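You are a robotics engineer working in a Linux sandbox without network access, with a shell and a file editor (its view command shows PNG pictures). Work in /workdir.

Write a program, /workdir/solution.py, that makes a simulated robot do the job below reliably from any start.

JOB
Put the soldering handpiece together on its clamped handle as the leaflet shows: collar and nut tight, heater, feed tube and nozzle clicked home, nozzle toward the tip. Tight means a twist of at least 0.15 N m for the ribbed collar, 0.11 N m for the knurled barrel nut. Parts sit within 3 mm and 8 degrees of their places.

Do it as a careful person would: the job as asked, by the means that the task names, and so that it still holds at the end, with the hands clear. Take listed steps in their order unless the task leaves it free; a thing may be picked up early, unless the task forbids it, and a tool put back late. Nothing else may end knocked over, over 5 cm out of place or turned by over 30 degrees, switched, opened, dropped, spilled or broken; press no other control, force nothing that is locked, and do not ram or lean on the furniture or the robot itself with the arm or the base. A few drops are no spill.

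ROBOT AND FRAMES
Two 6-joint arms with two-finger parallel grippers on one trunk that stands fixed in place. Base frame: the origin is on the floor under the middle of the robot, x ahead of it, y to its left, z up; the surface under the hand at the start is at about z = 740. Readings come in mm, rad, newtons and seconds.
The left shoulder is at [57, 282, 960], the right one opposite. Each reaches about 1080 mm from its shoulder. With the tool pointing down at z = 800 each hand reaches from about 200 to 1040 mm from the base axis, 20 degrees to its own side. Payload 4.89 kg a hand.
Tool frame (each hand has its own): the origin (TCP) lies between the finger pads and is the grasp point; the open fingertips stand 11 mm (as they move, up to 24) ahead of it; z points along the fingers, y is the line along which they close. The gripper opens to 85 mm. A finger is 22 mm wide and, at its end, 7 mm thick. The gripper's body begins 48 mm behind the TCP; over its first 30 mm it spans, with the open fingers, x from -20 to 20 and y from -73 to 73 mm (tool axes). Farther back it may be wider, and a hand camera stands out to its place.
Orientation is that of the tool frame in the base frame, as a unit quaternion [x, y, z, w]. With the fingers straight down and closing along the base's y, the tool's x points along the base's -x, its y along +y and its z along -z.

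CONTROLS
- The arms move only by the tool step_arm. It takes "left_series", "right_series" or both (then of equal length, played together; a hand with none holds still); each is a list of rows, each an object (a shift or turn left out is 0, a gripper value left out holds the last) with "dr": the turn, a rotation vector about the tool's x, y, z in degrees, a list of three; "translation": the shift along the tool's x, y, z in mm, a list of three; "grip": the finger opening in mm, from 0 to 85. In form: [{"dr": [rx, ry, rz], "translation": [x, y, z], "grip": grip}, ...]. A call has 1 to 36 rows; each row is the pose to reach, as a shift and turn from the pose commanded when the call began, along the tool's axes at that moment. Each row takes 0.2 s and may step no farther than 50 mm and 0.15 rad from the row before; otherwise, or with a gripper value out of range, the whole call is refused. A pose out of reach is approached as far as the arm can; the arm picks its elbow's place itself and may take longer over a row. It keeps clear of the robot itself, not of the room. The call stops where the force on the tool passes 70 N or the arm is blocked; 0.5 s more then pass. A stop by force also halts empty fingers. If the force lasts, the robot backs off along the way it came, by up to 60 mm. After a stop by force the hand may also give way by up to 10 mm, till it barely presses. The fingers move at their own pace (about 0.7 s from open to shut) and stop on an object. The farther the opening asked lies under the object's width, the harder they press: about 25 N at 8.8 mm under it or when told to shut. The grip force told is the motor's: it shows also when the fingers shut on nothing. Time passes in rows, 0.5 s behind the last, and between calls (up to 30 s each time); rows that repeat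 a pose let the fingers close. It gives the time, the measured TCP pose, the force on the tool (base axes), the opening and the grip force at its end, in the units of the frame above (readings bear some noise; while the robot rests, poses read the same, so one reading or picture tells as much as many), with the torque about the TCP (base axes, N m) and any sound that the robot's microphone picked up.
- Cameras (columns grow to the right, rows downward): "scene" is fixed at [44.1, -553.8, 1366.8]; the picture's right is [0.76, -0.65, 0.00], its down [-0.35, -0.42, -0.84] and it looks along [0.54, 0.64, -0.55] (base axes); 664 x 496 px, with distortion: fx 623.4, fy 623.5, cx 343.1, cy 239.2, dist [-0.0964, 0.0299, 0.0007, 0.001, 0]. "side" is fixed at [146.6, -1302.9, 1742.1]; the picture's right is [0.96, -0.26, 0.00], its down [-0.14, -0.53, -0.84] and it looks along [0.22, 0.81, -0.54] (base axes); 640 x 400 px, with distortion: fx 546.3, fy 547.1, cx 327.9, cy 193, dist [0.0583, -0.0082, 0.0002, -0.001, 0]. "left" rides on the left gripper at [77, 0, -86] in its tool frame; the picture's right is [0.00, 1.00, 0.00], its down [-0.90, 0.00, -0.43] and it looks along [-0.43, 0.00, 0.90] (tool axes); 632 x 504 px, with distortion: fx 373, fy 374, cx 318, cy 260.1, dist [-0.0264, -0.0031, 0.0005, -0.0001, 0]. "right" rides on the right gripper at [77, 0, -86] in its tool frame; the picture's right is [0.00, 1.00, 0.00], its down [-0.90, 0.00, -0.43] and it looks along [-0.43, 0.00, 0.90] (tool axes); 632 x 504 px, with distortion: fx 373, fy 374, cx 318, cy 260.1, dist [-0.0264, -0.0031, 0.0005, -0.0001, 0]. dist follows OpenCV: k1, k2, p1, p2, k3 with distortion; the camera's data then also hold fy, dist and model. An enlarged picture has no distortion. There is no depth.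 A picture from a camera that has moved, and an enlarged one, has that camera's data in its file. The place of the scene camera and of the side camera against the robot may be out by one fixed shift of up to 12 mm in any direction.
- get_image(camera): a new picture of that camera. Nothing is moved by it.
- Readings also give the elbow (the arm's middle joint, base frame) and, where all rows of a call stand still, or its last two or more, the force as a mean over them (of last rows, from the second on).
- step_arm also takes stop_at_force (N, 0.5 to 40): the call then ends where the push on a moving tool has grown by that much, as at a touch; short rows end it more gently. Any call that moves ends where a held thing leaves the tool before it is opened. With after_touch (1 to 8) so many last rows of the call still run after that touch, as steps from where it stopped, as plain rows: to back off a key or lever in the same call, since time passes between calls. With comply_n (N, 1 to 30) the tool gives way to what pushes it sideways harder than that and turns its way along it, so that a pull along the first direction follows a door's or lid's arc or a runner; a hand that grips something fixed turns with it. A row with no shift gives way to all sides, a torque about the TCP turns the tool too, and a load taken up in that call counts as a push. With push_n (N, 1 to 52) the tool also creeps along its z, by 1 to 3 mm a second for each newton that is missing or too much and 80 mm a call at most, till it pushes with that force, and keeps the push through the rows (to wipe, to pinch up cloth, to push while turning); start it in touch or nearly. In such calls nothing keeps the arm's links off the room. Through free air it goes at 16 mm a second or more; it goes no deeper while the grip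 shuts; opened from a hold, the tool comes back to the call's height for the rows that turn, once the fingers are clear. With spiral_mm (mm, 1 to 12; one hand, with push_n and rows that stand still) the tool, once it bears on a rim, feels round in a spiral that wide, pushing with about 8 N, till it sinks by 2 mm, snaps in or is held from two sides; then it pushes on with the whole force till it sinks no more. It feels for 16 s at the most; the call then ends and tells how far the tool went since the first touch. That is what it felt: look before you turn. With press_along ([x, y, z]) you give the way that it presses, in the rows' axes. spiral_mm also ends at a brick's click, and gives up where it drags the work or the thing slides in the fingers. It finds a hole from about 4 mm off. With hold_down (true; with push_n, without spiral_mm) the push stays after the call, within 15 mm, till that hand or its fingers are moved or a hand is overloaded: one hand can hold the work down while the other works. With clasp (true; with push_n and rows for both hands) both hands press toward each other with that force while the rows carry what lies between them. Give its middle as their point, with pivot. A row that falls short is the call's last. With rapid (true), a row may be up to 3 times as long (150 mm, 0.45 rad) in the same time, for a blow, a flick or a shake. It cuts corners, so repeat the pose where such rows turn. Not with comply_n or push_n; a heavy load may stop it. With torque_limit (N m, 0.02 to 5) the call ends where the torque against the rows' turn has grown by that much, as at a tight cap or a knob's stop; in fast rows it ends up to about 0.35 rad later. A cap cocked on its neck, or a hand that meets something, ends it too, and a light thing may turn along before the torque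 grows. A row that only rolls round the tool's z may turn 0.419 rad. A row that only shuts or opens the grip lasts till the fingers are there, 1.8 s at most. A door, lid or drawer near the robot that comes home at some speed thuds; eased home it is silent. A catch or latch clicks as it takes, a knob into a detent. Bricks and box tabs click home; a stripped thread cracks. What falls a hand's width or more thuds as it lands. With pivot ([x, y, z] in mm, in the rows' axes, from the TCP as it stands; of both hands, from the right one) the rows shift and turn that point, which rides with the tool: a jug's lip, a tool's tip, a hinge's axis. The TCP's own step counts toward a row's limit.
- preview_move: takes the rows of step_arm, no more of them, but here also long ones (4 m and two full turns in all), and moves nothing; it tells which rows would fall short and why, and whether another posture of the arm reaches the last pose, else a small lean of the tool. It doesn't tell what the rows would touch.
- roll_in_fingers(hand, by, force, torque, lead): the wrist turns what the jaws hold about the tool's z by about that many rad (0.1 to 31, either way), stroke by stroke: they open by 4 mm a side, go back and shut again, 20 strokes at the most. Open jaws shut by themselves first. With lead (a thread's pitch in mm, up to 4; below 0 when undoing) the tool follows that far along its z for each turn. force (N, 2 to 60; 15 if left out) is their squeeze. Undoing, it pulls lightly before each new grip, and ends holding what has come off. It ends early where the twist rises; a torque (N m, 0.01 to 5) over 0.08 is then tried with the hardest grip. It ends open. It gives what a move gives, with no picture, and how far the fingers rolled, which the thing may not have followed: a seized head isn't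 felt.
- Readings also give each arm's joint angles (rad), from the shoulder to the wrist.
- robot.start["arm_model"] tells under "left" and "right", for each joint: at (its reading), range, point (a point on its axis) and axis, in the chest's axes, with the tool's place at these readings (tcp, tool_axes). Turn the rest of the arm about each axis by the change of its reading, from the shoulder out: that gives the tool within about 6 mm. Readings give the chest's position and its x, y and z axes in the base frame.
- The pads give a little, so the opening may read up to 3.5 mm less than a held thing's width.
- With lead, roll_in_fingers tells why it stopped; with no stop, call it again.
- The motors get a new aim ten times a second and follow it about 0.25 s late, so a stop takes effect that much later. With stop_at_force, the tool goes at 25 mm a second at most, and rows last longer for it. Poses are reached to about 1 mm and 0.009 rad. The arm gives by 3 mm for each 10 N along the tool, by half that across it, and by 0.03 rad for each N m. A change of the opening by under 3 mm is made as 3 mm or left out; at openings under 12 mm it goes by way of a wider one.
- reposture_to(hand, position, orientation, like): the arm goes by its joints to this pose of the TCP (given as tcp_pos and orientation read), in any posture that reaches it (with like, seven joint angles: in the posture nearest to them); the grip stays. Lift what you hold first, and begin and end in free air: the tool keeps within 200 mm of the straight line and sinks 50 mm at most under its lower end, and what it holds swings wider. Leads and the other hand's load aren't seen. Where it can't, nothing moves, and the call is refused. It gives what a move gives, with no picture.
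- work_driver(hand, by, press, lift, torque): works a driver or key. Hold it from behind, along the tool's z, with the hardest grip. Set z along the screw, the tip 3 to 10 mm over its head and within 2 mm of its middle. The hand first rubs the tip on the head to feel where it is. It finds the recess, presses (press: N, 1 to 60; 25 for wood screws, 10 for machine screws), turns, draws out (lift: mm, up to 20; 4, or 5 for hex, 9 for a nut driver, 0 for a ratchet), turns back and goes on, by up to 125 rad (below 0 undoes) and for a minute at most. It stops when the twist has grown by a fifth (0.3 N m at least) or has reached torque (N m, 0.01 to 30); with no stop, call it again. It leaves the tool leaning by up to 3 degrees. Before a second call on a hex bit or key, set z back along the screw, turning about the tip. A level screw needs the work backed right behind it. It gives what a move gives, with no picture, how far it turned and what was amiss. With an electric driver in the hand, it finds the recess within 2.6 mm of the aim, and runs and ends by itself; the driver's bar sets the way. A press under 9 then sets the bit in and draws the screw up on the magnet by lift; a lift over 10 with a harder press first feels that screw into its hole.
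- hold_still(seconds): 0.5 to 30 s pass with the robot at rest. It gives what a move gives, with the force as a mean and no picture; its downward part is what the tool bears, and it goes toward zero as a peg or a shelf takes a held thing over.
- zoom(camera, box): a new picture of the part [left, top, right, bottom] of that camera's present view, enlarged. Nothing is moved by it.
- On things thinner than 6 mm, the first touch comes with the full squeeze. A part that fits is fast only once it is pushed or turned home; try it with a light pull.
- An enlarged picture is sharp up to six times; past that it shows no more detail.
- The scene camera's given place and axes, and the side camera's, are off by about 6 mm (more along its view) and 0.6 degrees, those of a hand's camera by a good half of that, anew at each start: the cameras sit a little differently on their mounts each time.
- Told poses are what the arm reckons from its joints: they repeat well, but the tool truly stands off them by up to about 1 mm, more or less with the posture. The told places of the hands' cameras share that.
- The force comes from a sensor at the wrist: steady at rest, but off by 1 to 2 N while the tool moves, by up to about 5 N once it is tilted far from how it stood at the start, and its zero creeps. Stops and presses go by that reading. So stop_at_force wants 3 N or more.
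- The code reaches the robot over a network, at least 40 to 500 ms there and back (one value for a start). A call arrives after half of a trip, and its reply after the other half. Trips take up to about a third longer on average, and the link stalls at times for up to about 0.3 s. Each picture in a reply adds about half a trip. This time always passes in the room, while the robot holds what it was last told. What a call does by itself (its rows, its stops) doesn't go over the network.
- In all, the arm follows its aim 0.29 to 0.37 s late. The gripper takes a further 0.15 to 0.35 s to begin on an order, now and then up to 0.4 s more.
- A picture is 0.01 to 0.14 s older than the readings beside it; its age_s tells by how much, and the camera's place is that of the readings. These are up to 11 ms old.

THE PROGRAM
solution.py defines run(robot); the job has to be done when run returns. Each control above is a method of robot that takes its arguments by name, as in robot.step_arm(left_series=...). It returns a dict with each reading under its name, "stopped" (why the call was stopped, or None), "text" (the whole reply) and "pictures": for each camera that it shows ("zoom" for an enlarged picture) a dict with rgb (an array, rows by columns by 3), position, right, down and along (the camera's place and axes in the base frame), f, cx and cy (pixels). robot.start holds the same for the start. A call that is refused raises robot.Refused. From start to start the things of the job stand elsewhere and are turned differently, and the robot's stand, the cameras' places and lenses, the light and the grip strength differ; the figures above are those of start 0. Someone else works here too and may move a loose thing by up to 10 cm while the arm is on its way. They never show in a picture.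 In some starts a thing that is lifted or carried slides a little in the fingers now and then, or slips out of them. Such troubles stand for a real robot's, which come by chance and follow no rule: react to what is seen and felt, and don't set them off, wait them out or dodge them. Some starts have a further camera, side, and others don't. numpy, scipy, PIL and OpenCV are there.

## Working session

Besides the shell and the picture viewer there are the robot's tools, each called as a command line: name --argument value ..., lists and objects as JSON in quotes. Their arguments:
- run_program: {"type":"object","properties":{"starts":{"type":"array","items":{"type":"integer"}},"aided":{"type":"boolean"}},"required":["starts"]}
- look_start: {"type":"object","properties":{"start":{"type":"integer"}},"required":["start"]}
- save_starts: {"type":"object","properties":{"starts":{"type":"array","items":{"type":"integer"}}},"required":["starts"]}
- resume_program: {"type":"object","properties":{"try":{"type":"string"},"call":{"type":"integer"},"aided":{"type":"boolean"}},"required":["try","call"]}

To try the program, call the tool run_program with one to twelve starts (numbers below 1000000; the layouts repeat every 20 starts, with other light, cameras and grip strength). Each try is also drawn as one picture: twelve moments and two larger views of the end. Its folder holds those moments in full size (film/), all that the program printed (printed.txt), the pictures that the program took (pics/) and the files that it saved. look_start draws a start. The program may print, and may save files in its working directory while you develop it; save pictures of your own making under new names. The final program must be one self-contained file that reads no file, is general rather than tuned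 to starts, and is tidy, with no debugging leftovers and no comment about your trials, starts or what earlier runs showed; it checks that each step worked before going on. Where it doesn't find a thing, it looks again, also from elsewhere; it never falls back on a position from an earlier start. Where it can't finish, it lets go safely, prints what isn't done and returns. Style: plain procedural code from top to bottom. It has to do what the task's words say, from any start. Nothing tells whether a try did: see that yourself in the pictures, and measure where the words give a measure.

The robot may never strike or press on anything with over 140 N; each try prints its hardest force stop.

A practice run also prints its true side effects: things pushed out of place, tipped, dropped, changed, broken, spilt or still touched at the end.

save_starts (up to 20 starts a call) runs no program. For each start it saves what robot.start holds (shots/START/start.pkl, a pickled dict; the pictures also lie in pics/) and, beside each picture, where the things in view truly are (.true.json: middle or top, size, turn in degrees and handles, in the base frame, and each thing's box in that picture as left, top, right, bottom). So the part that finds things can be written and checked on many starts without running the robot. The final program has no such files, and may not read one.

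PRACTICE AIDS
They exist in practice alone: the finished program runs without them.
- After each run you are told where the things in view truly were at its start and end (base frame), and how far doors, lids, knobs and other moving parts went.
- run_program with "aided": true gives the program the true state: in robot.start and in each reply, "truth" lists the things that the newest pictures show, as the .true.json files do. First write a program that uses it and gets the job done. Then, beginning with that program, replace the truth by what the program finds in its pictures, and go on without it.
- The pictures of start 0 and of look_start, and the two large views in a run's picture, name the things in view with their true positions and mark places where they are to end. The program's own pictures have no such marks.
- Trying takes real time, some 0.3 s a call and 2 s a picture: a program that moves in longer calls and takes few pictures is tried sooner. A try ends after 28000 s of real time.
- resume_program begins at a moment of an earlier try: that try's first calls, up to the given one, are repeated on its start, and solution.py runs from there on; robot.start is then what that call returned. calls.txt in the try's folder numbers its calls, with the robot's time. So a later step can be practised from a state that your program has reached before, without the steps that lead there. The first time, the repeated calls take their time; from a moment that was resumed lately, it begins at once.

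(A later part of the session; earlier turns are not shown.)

View /workdir/tmp/m.png

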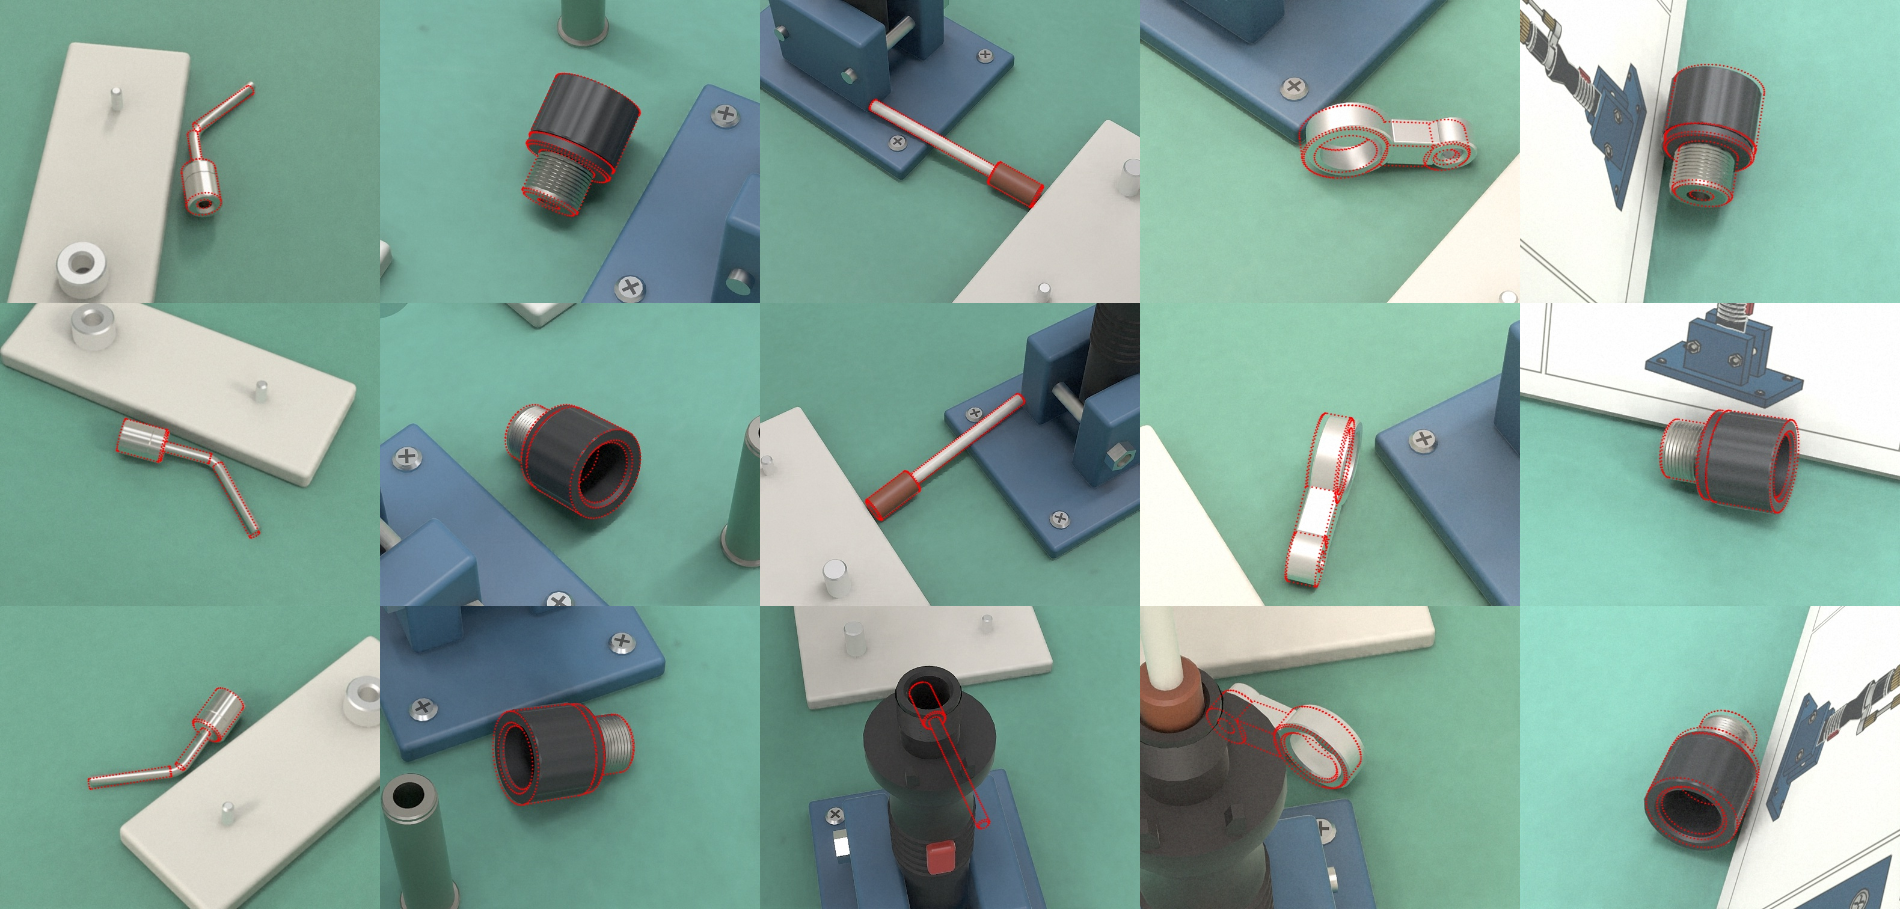

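```bash
cd /workdir && grep -v "^      " runs/023_start95/log.txt | sed -n '/^dropped/,$p' | grep -v "^found [^h]" | cut -c1-260 | head -36; echo ======; grep -v "^      " runs/023_start96/log.txt | sed -n '/^way heater/,/done_heater/p' | cut -c1-200 | head -50
```

```text
dropped heater 9 17 [ 588.82  150.   1060.32]
Setback: the heater was let go for practice.
== snap setback_heater call 92 t 142.4 cpu 47
watch right ahead 42 theirs -52 azimuth 22 [0.29 0.3  0.31 0.34 0.49] 29
examine heater -0.05 [ 0.59  0.63 -0.61] [-0.02  0.04 -0.41 -0.05 -0.02 -0.  ] over -0.4
watch right ahead 42 theirs -52 azimuth 52 [0.29 0.3  0.31 0.34 0.49] 29
examine heater 0.01 [-0.47  0.86 -0.73] [-0.05  0.06  0.62 -0.23 -0.15  0.  ] over 0.6
examine heater 0.18 [-0.32  0.91 -0.57] [-0.24  0.15  0.75 -0.32 -0.19  0.  ] over 15.8
examine heater 0.22 [-0.3   0.96 -0.72] [-0.34  0.24 -0.16  0.13  0.17  0.  ] over 29.8
found heater 0.85 [587.12  94.75 749.83] tilt 83
truth heater [586.0, 95.0, 749.0] 83 -150.0
way heater stage left 2.4 slant 7 1 [34.    0.   23.35] 19 19 over -110 spin 0
confirm heater 0.82 [-0.54 -0.2   0.01]
   #158 t=231 step_arm {'left_series': 1, 'stop_at_force': 5} [586.7, 104.8, 797.1] F [-0.7, 0.3, 0.3] w 16.4 | 
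   #159 t=233 step_arm {'left_series': 7, 'stop_at_force': 5} [586.8, 102.6, 772.0] F [-0.6, -0.1, 0.6] w 16.4 | 
   #160 t=234 step_arm {'left_series': 1} [587.2, 102.4, 774.7] F [-0.4, 0.9, 3.2] w 0.0 | stops so far: 1, the hardest at 70 N stopped in row 1 (left hand): the force on the tool passed its limit at 70 N (the readings are from after the stop); the commanded p
   #161 t=236 step_arm {'left_series': 1} [587.4, 102.3, 774.9] F [-1.0, -0.1, 4.0] w 19.2 | stops so far: 1, the hardest at 70 N
Setback: the fingers missed the heater.
   #162 t=237 step_arm {'left_series': 3} [586.9, 102.3, 793.9] F [-0.9, 0.1, 0.3] w 18.9 | stops so far: 1, the hardest at 70 N
   #163 t=239 step_arm {'left_series': 7} [586.6, 103.4, 1014.7] F [-0.6, 0.1, 0.2] w 18.9 | stops so far: 1, the hardest at 70 N
   #164 t=243 step_arm {'left_series': 16} [399.1, 330.4, 1088.1] F [-0.5, -0.1, 0.9] w 18.9 | stops so far: 1, the hardest at 70 N
   #165 t=244 step_arm {'left_series': 1} [400.0, 330.1, 1090.2] F [-0.4, -0.2, 0.5] w 18.9 | stops so far: 1, the hardest at 70 N
   #166 t=245 step_arm {'right_series': 3} [399.8, -329.2, 1109.7] F [-0.1, 0.2, -0.3] w 85.2 | stops so far: 1, the hardest at 70 N
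   #167 t=246 step_arm {'right_series': 1} [399.9, -329.2, 1109.7] F [0.0, 0.3, -0.3] w 85.2 | stops so far: 1, the hardest at 70 N
   #168 t=247 step_arm {'right_series': 3} [400.0, -329.4, 1089.7] F [-0.2, -0.2, 0.6] w 85.2 | stops so far: 1, the hardest at 70 N
== snap setback_heater call 168 t 247.2 cpu 72
watch right ahead 42 theirs -52 azimuth 22 [0.29 0.3  0.31 0.34 0.49] 29
   #169 t=251 step_arm {'right_series': 11} [376.1, -42.5, 995.6] F [-1.0, -0.5, -1.6] w 85.2 | stops so far: 1, the hardest at 70 N
   #170 t=252 step_arm {'right_series': 2} [420.6, -23.8, 959.0] F [-1.0, -0.7, -1.8] w 85.2 | stops so far: 1, the hardest at 70 N
examine heater -0.05 [ 0.26  0.83 -0.62] [-0.02  0.06 -0.19 -0.11 -0.05  0.  ] over -0.2
watch right ahead 42 theirs -52 azimuth 52 [0.29 0.3  0.31 0.34 0.49] 29
   #172 t=255 step_arm {'right_series': 8} [437.2, -123.8, 995.3] F [-1.9, -0.3, -2.4] w 85.2 | stops so far: 1, the hardest at 70 N
   #173 t=256 step_arm {'right_series': 2} [466.3, -85.4, 959.1] F [-1.9, -0.4, -1.8] w 85.2 | stops so far: 1, the hardest at 70 N
examine heater 0.05 [-0.05  0.69 -0.63] [ 0.29 -0.24  0.21  0.24  0.18 -0.  ] over 0.2
examine heater 0.20 [ 0.03  0.74 -0.72] [-0.29  0.21  0.77 -0.12 -0.04 -0.  ] over 15.8
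examine heater 0.20 [-0.04  0.75 -0.74] [-0.5   0.38 -0.29  0.07  0.12  0.  ] over 29.7
======
way heater fit left 0.0 slant 0 0 [ 0.    0.   53.85] 19 19 over 0 spin 0
confirm heater 0.76 [-0.    0.57 -0.  ]
   #82 t=130 step_arm {'left_series': 10, 'stop_at_force': 5} [610.3, 290.5, 826.5] F [0.4, 0.0, 0.4] w 18.9 | 
   #83 t=132 step_arm {'left_series': 7, 'stop_at_force': 5} [610.9, 290.6, 801.2] F [-0.3, -0.6, 0.1] w 18.9 | 
   #87 t=142 step_arm {'left_series': 10, 'stop_at_force': 5} [560.9, 79.6, 941.3] F [-0.2, -0.5, -0.1] w 4.7 | 
watch right ahead 45 theirs -12 azimuth 45 [0.02 0.12 0.18 0.48 0.58] 29
gauge heater wide [0.83 0.79 0.74 0.78] slid [ 0.02  0.37 -0.  ] [-0.    0.02  0.  ] [ 0.19  1.09 -0.18] [-0.1  -0.77 -0.05]
align heater off [ 0.24 -0.16 14.45] tilts [0.09 0.12 0.  ]
gauge heater  [0.91 0.79 0.73 0.76] slid [-0.01 -0.    0.01] [-0.06  0.08  0.  ] [0.07 0.72 0.12] [-0.18 -0.69 -0.37]
align heater off [-0.55  0.4  -0.97] tilts [0.16 0.21 0.  ]
gauge heater  [0.92 0.77 0.71 0.75] slid [ 0.01  0.   -0.01] [ 0.02 -0.   -0.  ] [0.2  0.96 0.02] [-0.12 -0.78 -0.32]
align heater off [0.29 0.09 0.1 ] tilts [-0.17 -0.21  0.  ]
   #98 t=155 step_arm {'left_series': 16, 'stop_at_force': 7} [560.6, 79.9, 921.2] F [-1.0, 0.2, 0.0] w 4.7 | stopped in row 10 (left hand): the force on the tool changed by as much as was asked; the 
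enter heater True depth 2.0
gauge heater  [0.89 0.76 0.71 0.76] slid [-0.01 -0.01 -0.02] [ 0.03 -0.01 -0.  ] [0.25 0.93 0.04] [-0.24 -0.82 -0.29]
align heater off [ 0.27 -0.15  0.34] tilts [-0.19 -0.18  0.  ]
   #102 t=159 step_arm {'left_series': 17, 'stop_at_force': 9} [560.9, 79.8, 921.6] F [-0.3, 0.2, 0.5] w 4.7 | stopped in row 12 (left hand): the force on the tool changed by as much as was asked; the
enter heater True depth 1.6
gauge heater  [0.92 0.75 0.73 0.77] slid [-0.02  0.   -0.01] [ 0.02  0.01 -0.  ] [0.19 0.87 0.02] [-0.25 -0.77 -0.28]
align heater off [ 0.34 -0.19 -0.02] tilts [-0.22 -0.18  0.  ]
   #106 t=164 step_arm {'left_series': 17, 'stop_at_force': 11} [560.8, 79.8, 921.7] F [-0.7, 0.0, 0.3] w 4.7 | stopped in row 13 (left hand): the force on the tool changed by as much as was asked; th
enter heater True depth 1.5
Setback: the heater does not enter.
   #112 t=176 step_arm {'left_series': 10, 'stop_at_force': 5} [561.2, 79.1, 940.9] F [-0.2, 0.1, 0.8] w 4.7 | 
watch right ahead 45 theirs -11 azimuth 35 [0.02 0.12 0.18 0.47 0.59] 29
gauge heater wide [0.86 0.76 0.78 0.83] slid [ 0.07  0.   -0.  ] [ 0.04 -0.02 -0.  ] [ 0.2   1.01 -0.13] [-0.19 -0.67  0.  ]
align heater off [ 0.45 -0.62 13.9 ] tilts [ 0.02 -0.03  0.  ]
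gauge heater  [0.91 0.77 0.75 0.8 ] slid [-0.03 -0.    0.  ] [-0.03  0.05  0.  ] [0.11 0.6  0.16] [-0.23 -0.41 -0.21]
align heater off [-0.64  0.09 -0.2 ] tilts [0.05 0.03 0.  ]
gauge heater  [0.91 0.75 0.75 0.8 ] slid [-0.01  0.    0.05] [-0.05  0.03  0.  ] [-0.13  0.42  0.25] [-0.03 -0.24 -0.29]
align heater off [-0.16  0.46 -0.03] tilts [0.1  0.05 0.  ]
gauge heater  [0.9  0.73 0.74 0.79] slid [ 0.    0.01 -0.04] [ 0.02  0.03 -0.  ] [ 0.23  0.76 -0.09] [-0.08 -0.4  -0.04]
align heater off [ 0.15 -0.37  0.14] tilts [0.1  0.08 0.  ]
   #126 t=192 step_arm {'left_series': 17, 'stop_at_force': 7} [560.5, 79.8, 911.0] F [0.1, -0.3, 0.0] w 4.7 | 
enter heater False depth 12.1
   #127 t=194 step_arm {'left_series': 3, 'stop_at_force': 4} [560.6, 79.7, 910.5] F [0.0, 0.3, 0.9] w 4.7 | stopped in row 3 (left hand): the force on the tool changed by as much as was asked; the co
sunk heater 1.3
   #128 t=199 step_arm {'left_series': 22, 'stop_at_force': 25} [560.8, 79.8, 908.9] F [-3.6, 2.0, 20.4] w 4.7 | heard: snap
pressed heater -0.3 {'heater'}
watch right ahead 45 theirs -12 azimuth 45 [0.02 0.12 0.17 0.49 0.58] 30
examine heater 0.77 [-0.04  0.35 -0.4 ] [-0.13 -0.13  0.26  0.33  0.03 -0.  ] over 0.3
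== snap carried_heater call 135 t 207.4 cpu 57
== snap done_heater call 135 t 207.4 cpu 58
```

```bash
cd /workdir && grep -v "^      " runs/023_start89/log.txt | grep -B9 -A8 "not seen clearly" | cut -c1-200; echo =====; grep -v "^      " runs/023_start98/log.txt | grep -B16 -A10 "does not reach" | cut -c1-200; grep -h -B1 "^spiralled" runs/023*/log.txt | grep -E "^spir" | tr '\n' ';'; grep -h "^sunk" runs/023*/log.txt | awk '$3>2.4 && $2!="nozzle"' | tr '\n' ';'
```

```text
found tip 0.82 [611.87 210.   753.2 ] tilt 91
truth tip [611.0, 211.0, 753.0] 90 95.0
way tip fit left 2.9 slant 21 70 [14.08  0.   29.44] 23 17 over 0 spin 0
confirm tip 0.69 [-0.01  0.05  0.48]
   #619 t=1334 step_arm {'left_series': 1, 'stop_at_force': 5} [616.7, 211.5, 800.3] F [0.0, -0.6, -0.4] w 23.3 | 
   #620 t=1336 step_arm {'left_series': 7, 'stop_at_force': 5} [607.7, 211.4, 777.3] F [-0.4, -0.9, 1.7] w 23.5 | 
   #624 t=1348 step_arm {'left_series': 10, 'stop_at_force': 5} [539.0, 42.9, 977.0] F [-0.4, 1.9, 1.0] w 8.9 | 
watch right ahead 42 theirs -30 azimuth 42 [0.37 0.8  0.84 0.97 1.09] 21
gauge tip wide [0.69 0.78 0.07 0.81] slid [ 3.45 -1.01  4.24] [-0.19 -5.99  0.43] [-1.12  0.83 -0.2 ] [0.06 0.03 0.01]
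Setback: the tip and its place are not seen clearly.
   #634 t=1370 step_arm {'left_series': 10, 'stop_at_force': 5} [539.0, 41.6, 975.8] F [-0.9, 2.1, 0.9] w 8.9 | 
watch right ahead 42 theirs -30 azimuth 32 [0.37 0.8  0.84 0.97 1.09] 21
gauge tip wide [0.58 0.76 0.44 0.87] slid [ 0.81 -0.83 -2.09] [ 0.07 -0.02 -0.19] [ 0.3  -0.05 -0.34] [-2.43  0.1   0.44]
align tip off [-1.81  0.04 13.43] tilts [-0.24  0.15  0.  ]
gauge tip  [0.62 0.76 0.15 0.87] slid [ 0.02 -0.04  0.02] [ 0.    0.08 -0.  ] [ 0.12 -0.25 -0.3 ] [-2.42  0.14  0.41]
gauge tip wide [0.62 0.76 0.54 0.87] slid [-0.98 -0.07  2.02] [ 0.03  0.08 -0.09] [-0.13 -0.11 -0.3 ] [-0.52  1.04 -0.01]
align tip off [ 2.28 -1.49  0.45] tilts [0.15 0.17 0.  ]
gauge tip  [0.53 0.68 0.52 0.85] slid [-0.01  0.    0.  ] [ 0.03  0.01 -0.09] [-0.06 -0.03 -0.3 ] [-0.49  1.02 -0.04]
=====
   #187 t=342 step_arm {'left_series': 1, 'stop_at_force': 5} [783.3, 70.4, 790.2] F [-0.4, 0.0, -0.2] w 37.5 | 
   #188 t=344 step_arm {'left_series': 7, 'stop_at_force': 5} [786.1, 72.5, 765.9] F [-0.8, 0.6, 0.4] w 37.5 | 
   #192 t=356 step_arm {'left_series': 6, 'stop_at_force': 3} [503.1, 83.8, 769.0] F [0.7, 0.3, 0.1] w 23.2 | 
   #193 t=358 step_arm {'left_series': 9, 'stop_at_force': 3} [503.3, 83.9, 765.7] F [0.0, -0.1, 0.6] w 23.2 | stopped in row 7 (left hand): the force on the tool changed by as much as was asked; the 
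== snap carried_bracket call 197 t 364.1 cpu 175
way bracket stage left 9.3 slant 40 75 [ 5.56  0.   19.61] 37 37 over -65 spin -152
confirm bracket 0.78 [ 1.53 -0.94 -1.02]
   #201 t=376 step_arm {'left_series': 1, 'stop_at_force': 5} [487.0, 78.7, 785.2] F [-1.5, 2.0, -0.8] w 37.2 | 
   #202 t=378 step_arm {'left_series': 7, 'stop_at_force': 5} [502.8, 79.4, 766.4] F [-1.3, 2.8, -0.8] w 37.2 | 
   #207 t=392 step_arm {'left_series': 6, 'stop_at_force': 3} [509.8, 54.9, 790.7] F [-3.8, 3.0, 1.0] w 23.2 | 
   #208 t=394 step_arm {'left_series': 4, 'stop_at_force': 3} [510.0, 54.7, 786.5] F [-4.0, 3.0, 0.8] w 23.2 | 
== snap carried_bracket call 212 t 400.6 cpu 181
watch right ahead 40 theirs 36 azimuth 109 [3.13 3.55 4.1  5.4  5.67] 5
   #213 t=404 step_arm {'right_series': 22} [478.1, -275.6, 1072.1] F [-1.2, -1.6, -0.5] w 85.2 | right hand out of reach, approached as far as the arm can: row 6 (row 6: the arm would meet the other 
   #214 t=405 step_arm {'right_series': 15} [477.9, -275.8, 1072.1] F [-1.2, -1.6, -0.6] w 85.2 | right hand out of reach, approached as far as the arm can: row 1 (row 1: the arm would meet the other 
   #215 t=406 step_arm {'right_series': 15} [477.9, -275.8, 1072.1] F [-1.3, -1.7, -0.6] w 85.2 | right hand out of reach, approached as far as the arm can: row 1 (row 1: the arm would meet the other 
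Setback: the right arm does not reach its aim.
== snap setback_bracket call 221 t 417.8 cpu 182
watch right ahead 40 theirs -36 azimuth 69 [0.79 0.96 0.97 1.17 1.19] 28
examine bracket 0.06 [-0.37  1.01  0.76] [ -0.21  -0.49   6.8    0.53   0.4  -23.7 ] over 6.8
watch right ahead 40 theirs -36 azimuth 79 [0.79 0.96 0.97 1.17 1.19] 28
examine bracket 0.09 [0.05 1.1  0.98] [ -0.07  -0.56   6.73   0.78   0.24 -14.  ] over 6.7
examine bracket 0.07 [0.05 1.44 0.87] [-0.02 -0.04 -0.18 -0.12 -0.01 -3.46] over 14.8
examine bracket -0.05 [0.11 1.22 0.94] [-0.02 -0.1   0.21  0.07  0.1  10.62] over 30.2
found nut 0.93 [666.34 -70.38 746.82] tilt 0
found spacer 0.91 [571.61 280.03 746.92] tilt 0
found barrel 0.89 [779.55 170.31 764.17] tilt 0
```

```bash
cd /workdir && wc -l src/*.py && cat src/00_head.py src/10_geometry.py
```

```text
   10 src/00_head.py
   33 src/05_debug.py
  157 src/10_geometry.py
  116 src/20_parts.py
  220 src/30_vision.py
  209 src/40_motion.py
  252 src/50_planning.py
  150 src/60_finding.py
  239 src/65_survey.py
  300 src/70_handling.py
  171 src/90_main.py
 1857 total
"""Assembles the soldering handpiece on its clamped handle."""
import functools
import itertools
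import math

import cv2
import numpy as np
from scipy import fft
from scipy.optimize import least_squares
from scipy.spatial.transform import Rotation


# ---------------------------------------------------------------- frames

def frame(p=(0, 0, 0), R=None):
    T = np.eye(4)
    T[:3, 3] = p
    if R is not None:
        T[:3, :3] = R
    return T


def shift(x=0.0, y=0.0, z=0.0):
    return frame((x, y, z))


def turn(axis, degrees):
    return frame(R=Rotation.from_euler(axis, degrees, degrees=True).as_matrix())


def nudge(x):
    """A small motion: a shift in mm and a rotation vector in degrees."""
    return frame(x[:3], Rotation.from_rotvec(np.radians(x[3:6])).as_matrix())


def inv(T):
    return frame(-T[:3, :3].T @ T[:3, 3], T[:3, :3].T)


def apply(T, points):
    return np.asarray(points, float) @ T[:3, :3].T + T[:3, 3]


def rotvec(T):
    return np.degrees(Rotation.from_matrix(T[:3, :3]).as_rotvec())


def heading(v):
    return math.degrees(math.atan2(v[1], v[0]))


def wrap(degrees):
    return (degrees + 180.0) % 360.0 - 180.0


def lean(T):
    """Angle between a frame's z axis and the vertical."""
    return math.degrees(math.acos(np.clip(T[2, 2], -1, 1)))


# ---------------------------------------------------------------- solids

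def block(xs, ys, zs, at=None, drawn=True):
    return {'span': np.sort(np.array([xs, ys, zs], float)).T, 'drawn': drawn,
            'at': np.eye(4) if at is None else at}


def lathe(profile, at=None, drawn=True):
    """A turned solid from its closed (radius, height) profile."""
    profile = np.array(profile, float)
    radius, top, low = *profile.max(0), profile[:, 1].min()
    grid = np.zeros((int((top - low + 2) * 10), int((radius + 1) * 10)), np.uint8)
    cv2.fillPoly(grid, [np.round((profile - (0, low - 1)) * 10).astype(np.int32)], 1)
    grid = cv2.erode(grid, np.ones((3, 3), np.uint8), borderType=cv2.BORDER_REPLICATE)
    return dict(block((-radius, radius), (-radius, radius), (low, top), at, drawn), profile=profile, grid=grid > 0)


def surface(body, gap):
    """Points all over a body's faces."""
    pieces = []
    for solid in body:
        if 'profile' in solid:
            ring = np.vstack([np.linspace(a, b, int(np.linalg.norm(b - a) / gap) + 2)
                              for a, b in zip(solid['profile'], np.roll(solid['profile'], -1, axis=0))])
            a = np.linspace(0, 2 * np.pi, int(2 * np.pi * ring[:, 0].max() / gap) + 4, endpoint=False)
            points = np.stack(np.broadcast_arrays(ring[:, :1] * np.cos(a), ring[:, :1] * np.sin(a), ring[:, 1:]), -1)
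        else:
            ticks = [np.linspace(lo, hi, int((hi - lo) / gap) + 2) for lo, hi in solid['span'].T]
            points = np.vstack([np.stack(np.meshgrid(*ticks[:k], solid['span'][:, k], *ticks[k + 1:]), -1).reshape(-1, 3)
                                for k in range(3)])
        pieces.append(apply(solid['at'], points.reshape(-1, 3)))
    return np.vstack(pieces)


def hides(solid, points, eye):
    """Which of the points the solid covers as seen from eye."""
    M = inv(solid['at'])
    p = apply(M, points)
    way = apply(M, eye) - p
    way = way / np.linalg.norm(way, axis=1, keepdims=True) + 1e-9
    a, b = (solid['span'][0] + 0.1 - p) / way, (solid['span'][1] - 0.1 - p) / way
    near, far = np.maximum(np.minimum(a, b).max(1), 0.3), np.maximum(a, b).min(1)
    hit = near < far
    if 'grid' in solid and hit.any():
        t = near[hit, None] + (far - near)[hit, None] * np.linspace(0, 1, 48) ** 1.5
        q = p[hit, None] + t[..., None] * way[hit, None]
        r = np.minimum(np.round(np.hypot(q[..., 0], q[..., 1]) * 10), solid['grid'].shape[1] - 1).astype(int)
        z = np.round((q[..., 2] - solid['span'][0, 2] + 1) * 10).astype(int)
        hit[hit] = solid['grid'][z, r].any(1)
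    return hit


def segment(a, b, gap):
    a, b = np.array(a, float), np.array(b, float)
    length = np.linalg.norm(b - a)
    n = max(1, int(length / gap))
    t = (np.arange(n)[:, None] + 0.5) / n
    return np.hstack([a + t * (b - a), np.tile((b - a) / length, (n, 1))])


def solid_edges(solid, eye, gap):
    """Points with tangents along a solid's creases and its contour as seen from eye."""
    pieces = []
    if 'profile' not in solid:
        lo, hi = solid['span']
        for k in range(3):
            for u, v in itertools.product((lo, hi), repeat=2):
                a = np.zeros(3)
                a[k], a[k - 1], a[k - 2] = lo[k], u[k - 1], v[k - 2]
                b = a.copy()
                b[k] = hi[k]
                pieces.append(segment(a, b, gap))
    else:
        e = apply(inv(solid['at']), eye)
        far, bearing = max(math.hypot(e[0], e[1]), 1e-6), math.atan2(e[1], e[0])
        profile = solid['profile']
        for (r0, z0), (r1, z1) in zip(profile, np.roll(profile, -1, axis=0)):
            if r0 > 0.4:
                a = np.linspace(0, 2 * np.pi, max(12, int(2 * np.pi * r0 / gap)), endpoint=False)
                pieces.append(np.stack([r0 * np.cos(a), r0 * np.sin(a), z0 + 0 * a,
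                                        -np.sin(a), np.cos(a), 0 * a], 1))
            if z1 - z0 > 0.9 and r0 + r1 > 0:
                c = (r0 + (r1 - r0) / (z1 - z0) * (e[2] - z0)) / far
                for a in ((bearing - math.acos(c), bearing + math.acos(c)) if abs(c) < 1 else ()):
                    pieces.append(segment((r0 * math.cos(a), r0 * math.sin(a), z0),
                                          (r1 * math.cos(a), r1 * math.sin(a), z1), gap))
    e = np.vstack(pieces)
    return np.hstack([apply(solid['at'], e[:, :3]), e[:, 3:] @ solid['at'][:3, :3].T])


def outline(body, T, hiders=(), gap=0.8):
    """The visible edges of a body; T and the hiders' frames lead into the camera's frame."""
    e = np.vstack([solid_edges(s, inv(T)[:3, 3], gap) for s in body if s['drawn']])
    for other, U in [(body, T)] + list(hiders):
        for solid in other:
            e = e[~hides(solid, apply(inv(U) @ T, e[:, :3]), inv(U)[:3, 3])]
    return e


def contour(body, T, hiders=(), gap=0.8):
    """The visible edges along a body's silhouette, with every fourth of the others."""
    edges, eye = outline(body, T, hiders, gap), inv(T)[:3, 3]
    way = (edges[:, :3] - eye) / np.linalg.norm(edges[:, :3] - eye, axis=1, keepdims=True)
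    aside = np.cross(way, edges[:, 3:])
    aside *= 0.4 / (np.linalg.norm(aside, axis=1, keepdims=True) + 1e-9)
    covered = [np.any([hides(solid, edges[:, :3] + 100 * way + s * aside, eye) for solid in body], axis=0) for s in (-1, 1)]
    return edges[~np.all(covered, axis=0) | (np.arange(len(edges)) % 4 == 0)]
```

```bash
cd /workdir && cat src/20_parts.py src/40_motion.py
```

```text
# ---------------------------------------------------------------- the kit
# Parts have their origin at the middle of their lower end, z up as they sit on the handle.
# The handle's origin is on the table, with the lugs toward -y.

SHOULDER, NECK_TOP, EYE, PLATE = 112.0, 130.0, 28.0, 8.0
# A part that clicks begins to resist less than this far over its seat.
SNAP_REACH = 5.7

HANDLE = ([lathe([(0, 91), (10, 91), (17, 106), (17, SHOULDER), (7.6, SHOULDER), (7.6, NECK_TOP), (6, NECK_TOP),
                  (5.2, 129), (5.2, 116), (0, 116)]),
           lathe([(0, PLATE), (12, PLATE), (12, 91), (0, 91)], drawn=False)]
          + [block((5 * s, 8 * s), (-14.8, -11.8), (SHOULDER, 117)) for s in (-1, 1)])
CLAMP = ([block((-39, 39), (-54, 54), (0, PLATE))]
         + [block((11 * s, 25.5 * s), (-25.5, 25.5), (PLATE, 47), drawn=False) for s in (-1, 1)]
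         + [block((-31, 28), (-22, 22), (20, 36), drawn=False)]
         + [lathe([(0, PLATE), (3, PLATE), (3, 9.5), (0, 10)], shift(x, y)) for x in (-30, 30) for y in (-45, 45)])

BODIES = {
    'heater': [lathe([(0, 0), (4.5, 0), (5, 0.5), (5, 19.5), (4.5, 20), (2.5, 20), (2.5, 77.5), (2, 78), (0, 78)])],
    'bracket': [lathe([(8.3, 0.6), (8.9, 0), (11.1, 0), (11.5, 0.4), (11.5, 7.4), (11.1, 7.8), (8.3, 7.8)]),
                lathe([(2.7, 0), (6.5, 0), (6.5, 7.4), (6.1, 7.8), (3.5, 7.8), (2.7, 7)], shift(EYE)),
                block((10.4, 23), (-4.6, 4.6), (0, 7.8))],
    'collar': [lathe([(8.3, 1), (9.3, 0), (12.25, 0), (12.25, 17.3), (12, 17.3), (12, 19.7), (11.4, 20.3), (7.9, 20.3),
                      (7.9, 31.5), (7.2, 32.2), (3.1, 32.2), (3.1, 22), (8.3, 12)])],
    'spacer': [lathe([(2.8, 0.7), (3.5, 0), (4.07, 0), (4.5, 0.5), (4.5, 14.5), (4.07, 15), (2.8, 15)])],
    'tip': [lathe([(2.7, 0), (4.5, 0), (4.5, 31.4), (3.1, 32), (3.1, 41.6), (0.6, 56.5), (0, 56.5), (0, 31), (2.7, 31)])],
    'barrel': [lathe([(4.8, 0), (7.6, 0), (7.6, 1.25), (6.35, 1.25), (6.35, 49), (5.76, 49.5), (3.5, 49.5),
                      (3.5, 46.5), (4.8, 46.5)])],
    'nut': [lathe([(8.3, 0), (11.4, 0), (11.4, 14.4), (11.06, 14.8), (6.7, 14.8), (6.7, 9.6), (8.3, 9.6)])],
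    'tube': [lathe([(0, 0), (2.4, 0), (2.4, 8), (5.1, 8), (5.1, 21.3), (4.6, 21.8), (2.4, 21.8), (2.4, 41.7), (5.1, 41.7),
                    (5.1, 55.1), (4.6, 55.6), (1.8, 55.6), (1.8, 62.6), (1, 63.6), (0, 63.6)])],
    'nozzle': [lathe([(2, 0), (5.1, 0), (5.1, 13.1), (4.6, 13.6), (1.58, 13.6), (1.58, 28), (0, 28), (0, 8), (2, 8)]),
               lathe([(0, 2), (1.58, 2), (1.58, 27), (0, 27)], shift(z=29.5) @ turn('y', 50.8))],
}


def rod(low, high, width, at=None, flat=False):
    """A hold: a stretch along z that the pads close on, from any side or, where it is flat, along y."""
    return {'stretch': (low, high), 'width': width, 'at': np.eye(4) if at is None else at, 'flat': flat}


def endwise(length):
    return rod(-2, 2.25, length, shift(z=length / 2) @ turn('y', 90) @ turn('z', 90), flat=True)


# seat: the part's place on the handle; holds: where the fingers may take it, the first for fitting it;
# mouths: what it passes on its way down, where, and how closely in line; thread: how far over its seat it
# comes to rest before it is screwed down; rests and leans: how it may stand or lie when loose, as (tilt, spin).
OVER_HEATER = ('heater', (0, 0, 78), 0.4)
STANDS, LIES, ON_ITS_HEAD = (0, 0), (90, 0), (180, 0)
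PARTS = {
    'heater': dict(seat=shift(z=116), holds=[rod(22, 46, 5), rod(1, 19, 10), rod(50, 76, 5), endwise(78)],
                   mouths=[('handle', (0, 0, NECK_TOP), 0.4)], clicks=True, rests=[STANDS, (91.5, 0)]),
    'bracket': dict(seat=shift(z=SHOULDER) @ turn('z', -90), keyed=True,
                    holds=[rod(0, 7.6, 23), rod(0, 7.6, 13, shift(EYE)), rod(0, 7.6, 46, shift(11.5) @ turn('z', 90), flat=True)],
                    mouths=[('heater', (0, 0, 78), 1.5), ('handle', (0, 0, NECK_TOP), 0.4)],
                    rests=[STANDS, ON_ITS_HEAD, (90, 80), (90, -80)]),
    'collar': dict(seat=shift(z=120), holds=[rod(0.5, 17.5, 24.8), rod(22, 31, 15.6)], mouths=[OVER_HEATER],
                   twist=0.15, thread=4.7, brass=False, rests=[(110, 0), STANDS, LIES, ON_ITS_HEAD]),
    'spacer': dict(seat=shift(z=151.5), holds=[rod(6, 14.5, 9), rod(0.5, 9, 9), endwise(15)], mouths=[OVER_HEATER],
                   brass=True, rests=[STANDS, LIES, ON_ITS_HEAD]),
    'tip': dict(seat=shift(z=166.6), holds=[rod(16, 31, 9), rod(1, 16, 9), endwise(56.5)], mouths=[OVER_HEATER],
                rests=[STANDS, LIES]),
    'barrel': dict(seat=shift(z=151.5), holds=[rod(22, 44, 12.7), rod(3, 22, 12.7), rod(38, 49, 12.7), endwise(49.5)],
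                   mouths=[('tip', (0, 0, 56.5), 0.4)], rests=[STANDS, (91.5, 0), ON_ITS_HEAD]),
    'nut': dict(seat=shift(z=144), holds=[rod(3, 14.4, 23), rod(0.4, 9, 23), endwise(14.8)], twist=0.11, thread=4.0,
                mouths=[('tip', (0, 0, 56.5), 1.5), ('barrel', (0, 0, 49.5), 0.4)], brass=True,
                rests=[STANDS, LIES, ON_ITS_HEAD]),
    'tube': dict(seat=shift(0, -EYE, SHOULDER), holds=[rod(42, 55, 10.2), rod(8.3, 21, 10.2), endwise(63.6)],
                 mouths=[('bracket', (EYE, 0, 7.8), 0.4)], clicks=True, rests=[STANDS, LIES]),
    'nozzle': dict(seat=shift(0, -EYE, 168) @ turn('z', 90), holds=[rod(6, 13, 10.2), rod(0.5, 8, 10.2)],
                   mouths=[('tube', (0, 0, 63.6), 0.4)], clicks=True, keyed=True,
                   rests=[STANDS, (90, 80), (90, -80)], leans=[(120, 120), (120, -120), (130, 180)]),
}
BODIES['handle'] = HANDLE


# ---------------------------------------------------------------- the gripper

DOWN = turn('y', 180)
PALM = -48.0
# The gripper goes the last stretch to a grasp, and the first from it, along its fingers.
STANDOFF = 25.0


def fingertip(opening):
    """How far the fingertips stand ahead of the TCP."""
    return math.sqrt(57.1 ** 2 - (opening / 2 - 4.9) ** 2) - 33.2


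@functools.cache
def gripper(opening):
    y, tip = opening / 2, fingertip(opening)
    body = []
    for s in (-1, 1):
        body += [block((-11, 11), (s * y, s * (y + 7.5)), (tip - 37.5, tip)),
                 block((-8, 8), (s * (y + 7), s * (y + 15)), (tip - 40, tip - 3)),
                 block((-20, 20), (s * (y + 1), s * (y + 32)), (-62, tip - 38))]
    return body + [block((-21, 21), (-max(66, y + 32), max(66, y + 32)), (-95, PALM)),
                   block((-40, 40), (-42, 42), (-150, -78)),
                   block((40, 100), (-20, 20), (-130, -72)),
                   block((-60, -40), (-28, 28), (-118, -82))]


def shroud(opening):
    """The fingers and the palm, a little enlarged so that they also hide the edges right beside their own."""
    return [dict(solid, span=solid['span'] + [[-0.8], [0.8]]) for solid in gripper(round(opening))[:7]]


@functools.cache
def gripper_skin(opening):
    body = gripper(opening)
    points = np.vstack([surface(body[0:2] + body[3:5], 2.5), surface(body[2:3] + body[5:], 5)])
    return np.vstack([points, points[::3] - (0, 0, STANDOFF)])


# ---------------------------------------------------------------- moving and looking

HANDS = ('left', 'right')
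job = {}


class Trouble(Exception):
    """A step that did not work out."""


def other(hand):
    return 'left' if hand == 'right' else 'right'


def act(control, **arguments):
    try:
        reply = getattr(job['robot'], control)(**arguments)
    except job['robot'].Refused as refusal:
        raise Trouble(f'the robot refused a call: {refusal}')
    if 'left_tcp_pos' in reply:
        job['read'] = reply
    trace(control, arguments, reply)  #D
    return reply


def tool(hand):
    return frame(job['read'][hand + '_tcp_pos'], Rotation.from_quat(job['read'][hand + '_orientation']).as_matrix())


def opening(hand):
    return job['read'][hand + '_gripper_width']


def stance(p, yaw, pitch=0.0):
    """A tool frame; its camera looks along yaw, and pitch lifts the fingers that way."""
    return frame(p) @ turn('z', yaw) @ turn('y', -pitch) @ DOWN


def take_stock(robot):
    """Notes each arm's measures and each hand camera's lens and mount."""
    job.update(robot=robot, read=robot.start, aim={}, arm={}, lens={}, mount={}, trim={}, table=740.0,
               things={}, loose=list(PARTS), clicked=set(), bumps=[], failures=[], worker=None, held=None, spin=0.0)
    chest = frame(robot.start['chest position'], np.array(robot.start['chest axes']).T)
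    for hand in HANDS:
        model, picture = robot.start['arm_model'][hand], robot.start['pictures'][hand]
        point, across = apply(chest, model['point']), chest[:3, :3] @ model['axis'][1]
        flat = point - np.outer((point - point[0]) @ across, across)
        job['arm'][hand] = {'base': point[0], 'offset': (point[5] - point[0]) @ across,
                            'upper': np.linalg.norm(flat[3] - flat[1]), 'fore': np.linalg.norm(flat[4] - flat[3]),
                            'wrist': abs(np.subtract(model['point'][6], model['point'][5]) @ model['axis'][5]),
                            'hand': np.linalg.norm(np.subtract(model['tcp'], model['point'][5]))}
        job['aim'][hand] = tool(hand)
        job['mount'][hand] = inv(tool(hand)) @ prepare(picture)['told']
        job['trim'][hand] = np.eye(4)
        job['lens'][hand] = {'f': picture['f'], 'centre': np.array([picture['cx'], picture['cy']]),
                             'size': np.array(picture['rgb'].shape[1::-1])}


def arm_heading(hand, T):
    """The direction of the upright plane in which the arm lies when its tool is at T."""
    arm = job['arm'][hand]
    wrist = (apply(T, (0, 0, -arm['hand'])) - arm['base'])[:2]
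    return heading(wrist) - math.degrees(math.asin(np.clip(arm['offset'] / np.linalg.norm(wrist), -1, 1)))


def between(hand, A, B, pace):
    """Poses from A to B, turning the way that keeps the last joint within its range."""
    ends = []
    for T in (A, B):
        yaw, pitch, roll = Rotation.from_matrix((T @ DOWN)[:3, :3]).as_euler('ZYX', degrees=True)
        ahead = arm_heading(hand, T)
        ends.append(np.array([*T[:3, 3], ahead + wrap(yaw - ahead), pitch, roll]))
    way = ends[1] - ends[0]
    n = max(1, math.ceil(np.linalg.norm(way[:3]) / pace), math.ceil(np.linalg.norm(way[3:]) / 6.5))
    return [frame(e[:3], Rotation.from_euler('ZYX', e[3:], degrees=True).as_matrix()) @ DOWN
            for e in np.linspace(ends[0], ends[1], n + 1)[1:]]


def resume_aim(hand):
    """Takes up the arm's own pose as the one commanded, after a call that ended elsewhere."""
    now, aim = tool(hand), job['aim'][hand]
    job['aim'][hand] = frame(now[:3, 3], aim[:3, :3]) if np.linalg.norm(rotvec(inv(aim) @ now)) < 0.8 else now


def play(hand, poses, grip=None, **options):
    """Sends poses as rows; gives the last reply."""
    for k in range(0, len(poses), 36):
        steps = [inv(job['aim'][hand]) @ T for T in poses[k:k + 36]]
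        rows = [{'translation': D[:3, 3].tolist(), 'dr': rotvec(D).tolist()} for D in steps]
        if grip is not None:
            rows[0]['grip'] = float(np.clip(grip, 0, 85))
        reply = act('step_arm', **{hand + '_series': rows}, **options)
        job['aim'][hand] = poses[k:k + 36][-1]
        if reply['stopped']:
            resume_aim(hand)
        mind_held(reply)
        if reply['stopped']:
            break
    return reply


def mind_held(reply):
    """Notes a held part's click, and its loss."""
    if job['held']:
        name, hand, _ = job['held']
        if opening(hand) < 1.5:
            job['held'] = None
            raise Trouble(f'the {name} slipped out of the fingers')
        if 'snap' in reply['text']:
            job['clicked'].add(name)


def move(hand, *targets, grip=None, pace=35.0, within=1.8):
    """Moves through free air by way of the targets and makes sure that the tool arrives within so many mm."""
    for _ in range(3):
        poses = [job['aim'][hand]]
        for T in targets:
            poses += between(hand, poses[-1], T, pace)
        reply = play(hand, poses[1:], grip)
        if reply['stopped']:
            raise Trouble(f'the {hand} arm was stopped: {reply["stopped"]}')
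        miss = inv(targets[-1]) @ tool(hand)
        distance = max(np.linalg.norm(miss[:3, 3]), 1.8 * np.linalg.norm(rotvec(miss)))
        if distance > 1.8:
            resume_aim(hand)
        if distance <= within:
            return
        targets = targets[-1:]
    raise Trouble(f'the {hand} arm does not reach its aim')


def at_height(T, z):
    return shift(z=z - T[2, 3]) @ T


def travel(hand, T, grip=None, below=0.0, within=1.8):
    """Goes to T over the top of everything; below is how far a held part hangs under the fingers."""
    now = job['aim'][hand]
    z = job['table'] + 275 + below
    move(hand, at_height(now, max(z, now[2, 3])), at_height(T, max(z, T[2, 3])), T, grip=grip, within=within)


def feel(hand, way, force, pace=2.0):
    """Shifts the tool by way till it meets that force; tells whether it did."""
    start, way = job['aim'][hand], np.array(way, float)
    if not play(hand, between(hand, start, frame(way) @ start, pace), stop_at_force=force)['stopped']:
        return False
    job['aim'][hand] = frame(way * ((tool(hand) - start)[:3, 3] @ way) / (way @ way)) @ start
    return True


def set_fingers(hand, width):
    play(hand, [job['aim'][hand]], grip=width)
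    return opening(hand)


def parked(hand):
    return stance((400, 330 if hand == 'left' else -330, job['table'] + 350), 0)


def park(hand):
    if np.linalg.norm((job['aim'][hand] - parked(hand))[:3, 3]) > 10:
        travel(hand, parked(hand))


def camera(hand, T=None):
    return (tool(hand) if T is None else T) @ job['mount'][hand] @ job['trim'][hand]


def mounted(view, hand):
    """Adds to a hand camera's view where the camera and the fingers stand."""
    view.update(hand=hand, eye=view['told'] @ job['trim'][hand], tool=view['told'] @ inv(job['mount'][hand]),
                fingers=shroud(opening(hand)))
    keep(view)  #D
    return view


def look(hand, point=None, size=0.0):
    """A hand camera's view, or its part that is size mm high round a point."""
    if point is None:
        return mounted(prepare(act('get_image', camera=hand)['pictures'][hand]), hand)
    lens, q = job['lens'][hand], apply(inv(camera(hand)), point)
    half = lens['size'] / 2 * np.clip(size * lens['f'] / max(q[2], 1) / lens['size'][1], 1 / 7, 1)
    middle = np.clip(pixels(lens, q), half, lens['size'] - half)
    box = [*(middle - half).tolist(), *(middle + half).tolist()]
    return mounted(prepare(act('zoom', camera=hand, box=box)['pictures']['zoom']), hand)


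def panorama(hand, n=3):
    """A hand camera's whole view, sharpened piece by piece with enlarged pictures."""
    whole, size = act('get_image', camera=hand)['pictures'][hand], job['lens'][hand]['size']
    canvas = cv2.resize(prepare(whole)['rgb'], None, fx=n, fy=n)
    f, cx, cy = n * whole['f'], n * whole['cx'] + (n - 1) / 2, n * whole['cy'] + (n - 1) / 2
    for corner in itertools.product(np.linspace(0, 1 - 1.04 / n, n), repeat=2):
        box = [*(size * corner).tolist(), *(size * np.add(corner, 1.04 / n) - 0.01).tolist()]
        piece = act('zoom', camera=hand, box=box)['pictures']['zoom']
        k = f / piece['f']
        laid = cv2.warpAffine(cv2.cvtColor(np.uint8(piece['rgb']), cv2.COLOR_RGB2RGBA),
                              np.array([[k, 0, cx - k * piece['cx']], [0, k, cy - k * piece['cy']]]), canvas.shape[1::-1])
        inside = laid[..., 3] == 255
        new = laid[inside][:, :3]
        gain = np.median((canvas[inside][::7] + 1.0) / (new[::7] + 1.0), axis=0)
        canvas[inside] = np.minimum(new * gain + 0.5, 255)
    view = mounted(prepare(dict(whole, rgb=canvas, f=f, cx=cx, cy=cy, dist=None)), hand)
    edge_field(view, n)
    del view['tone']
    return view
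```

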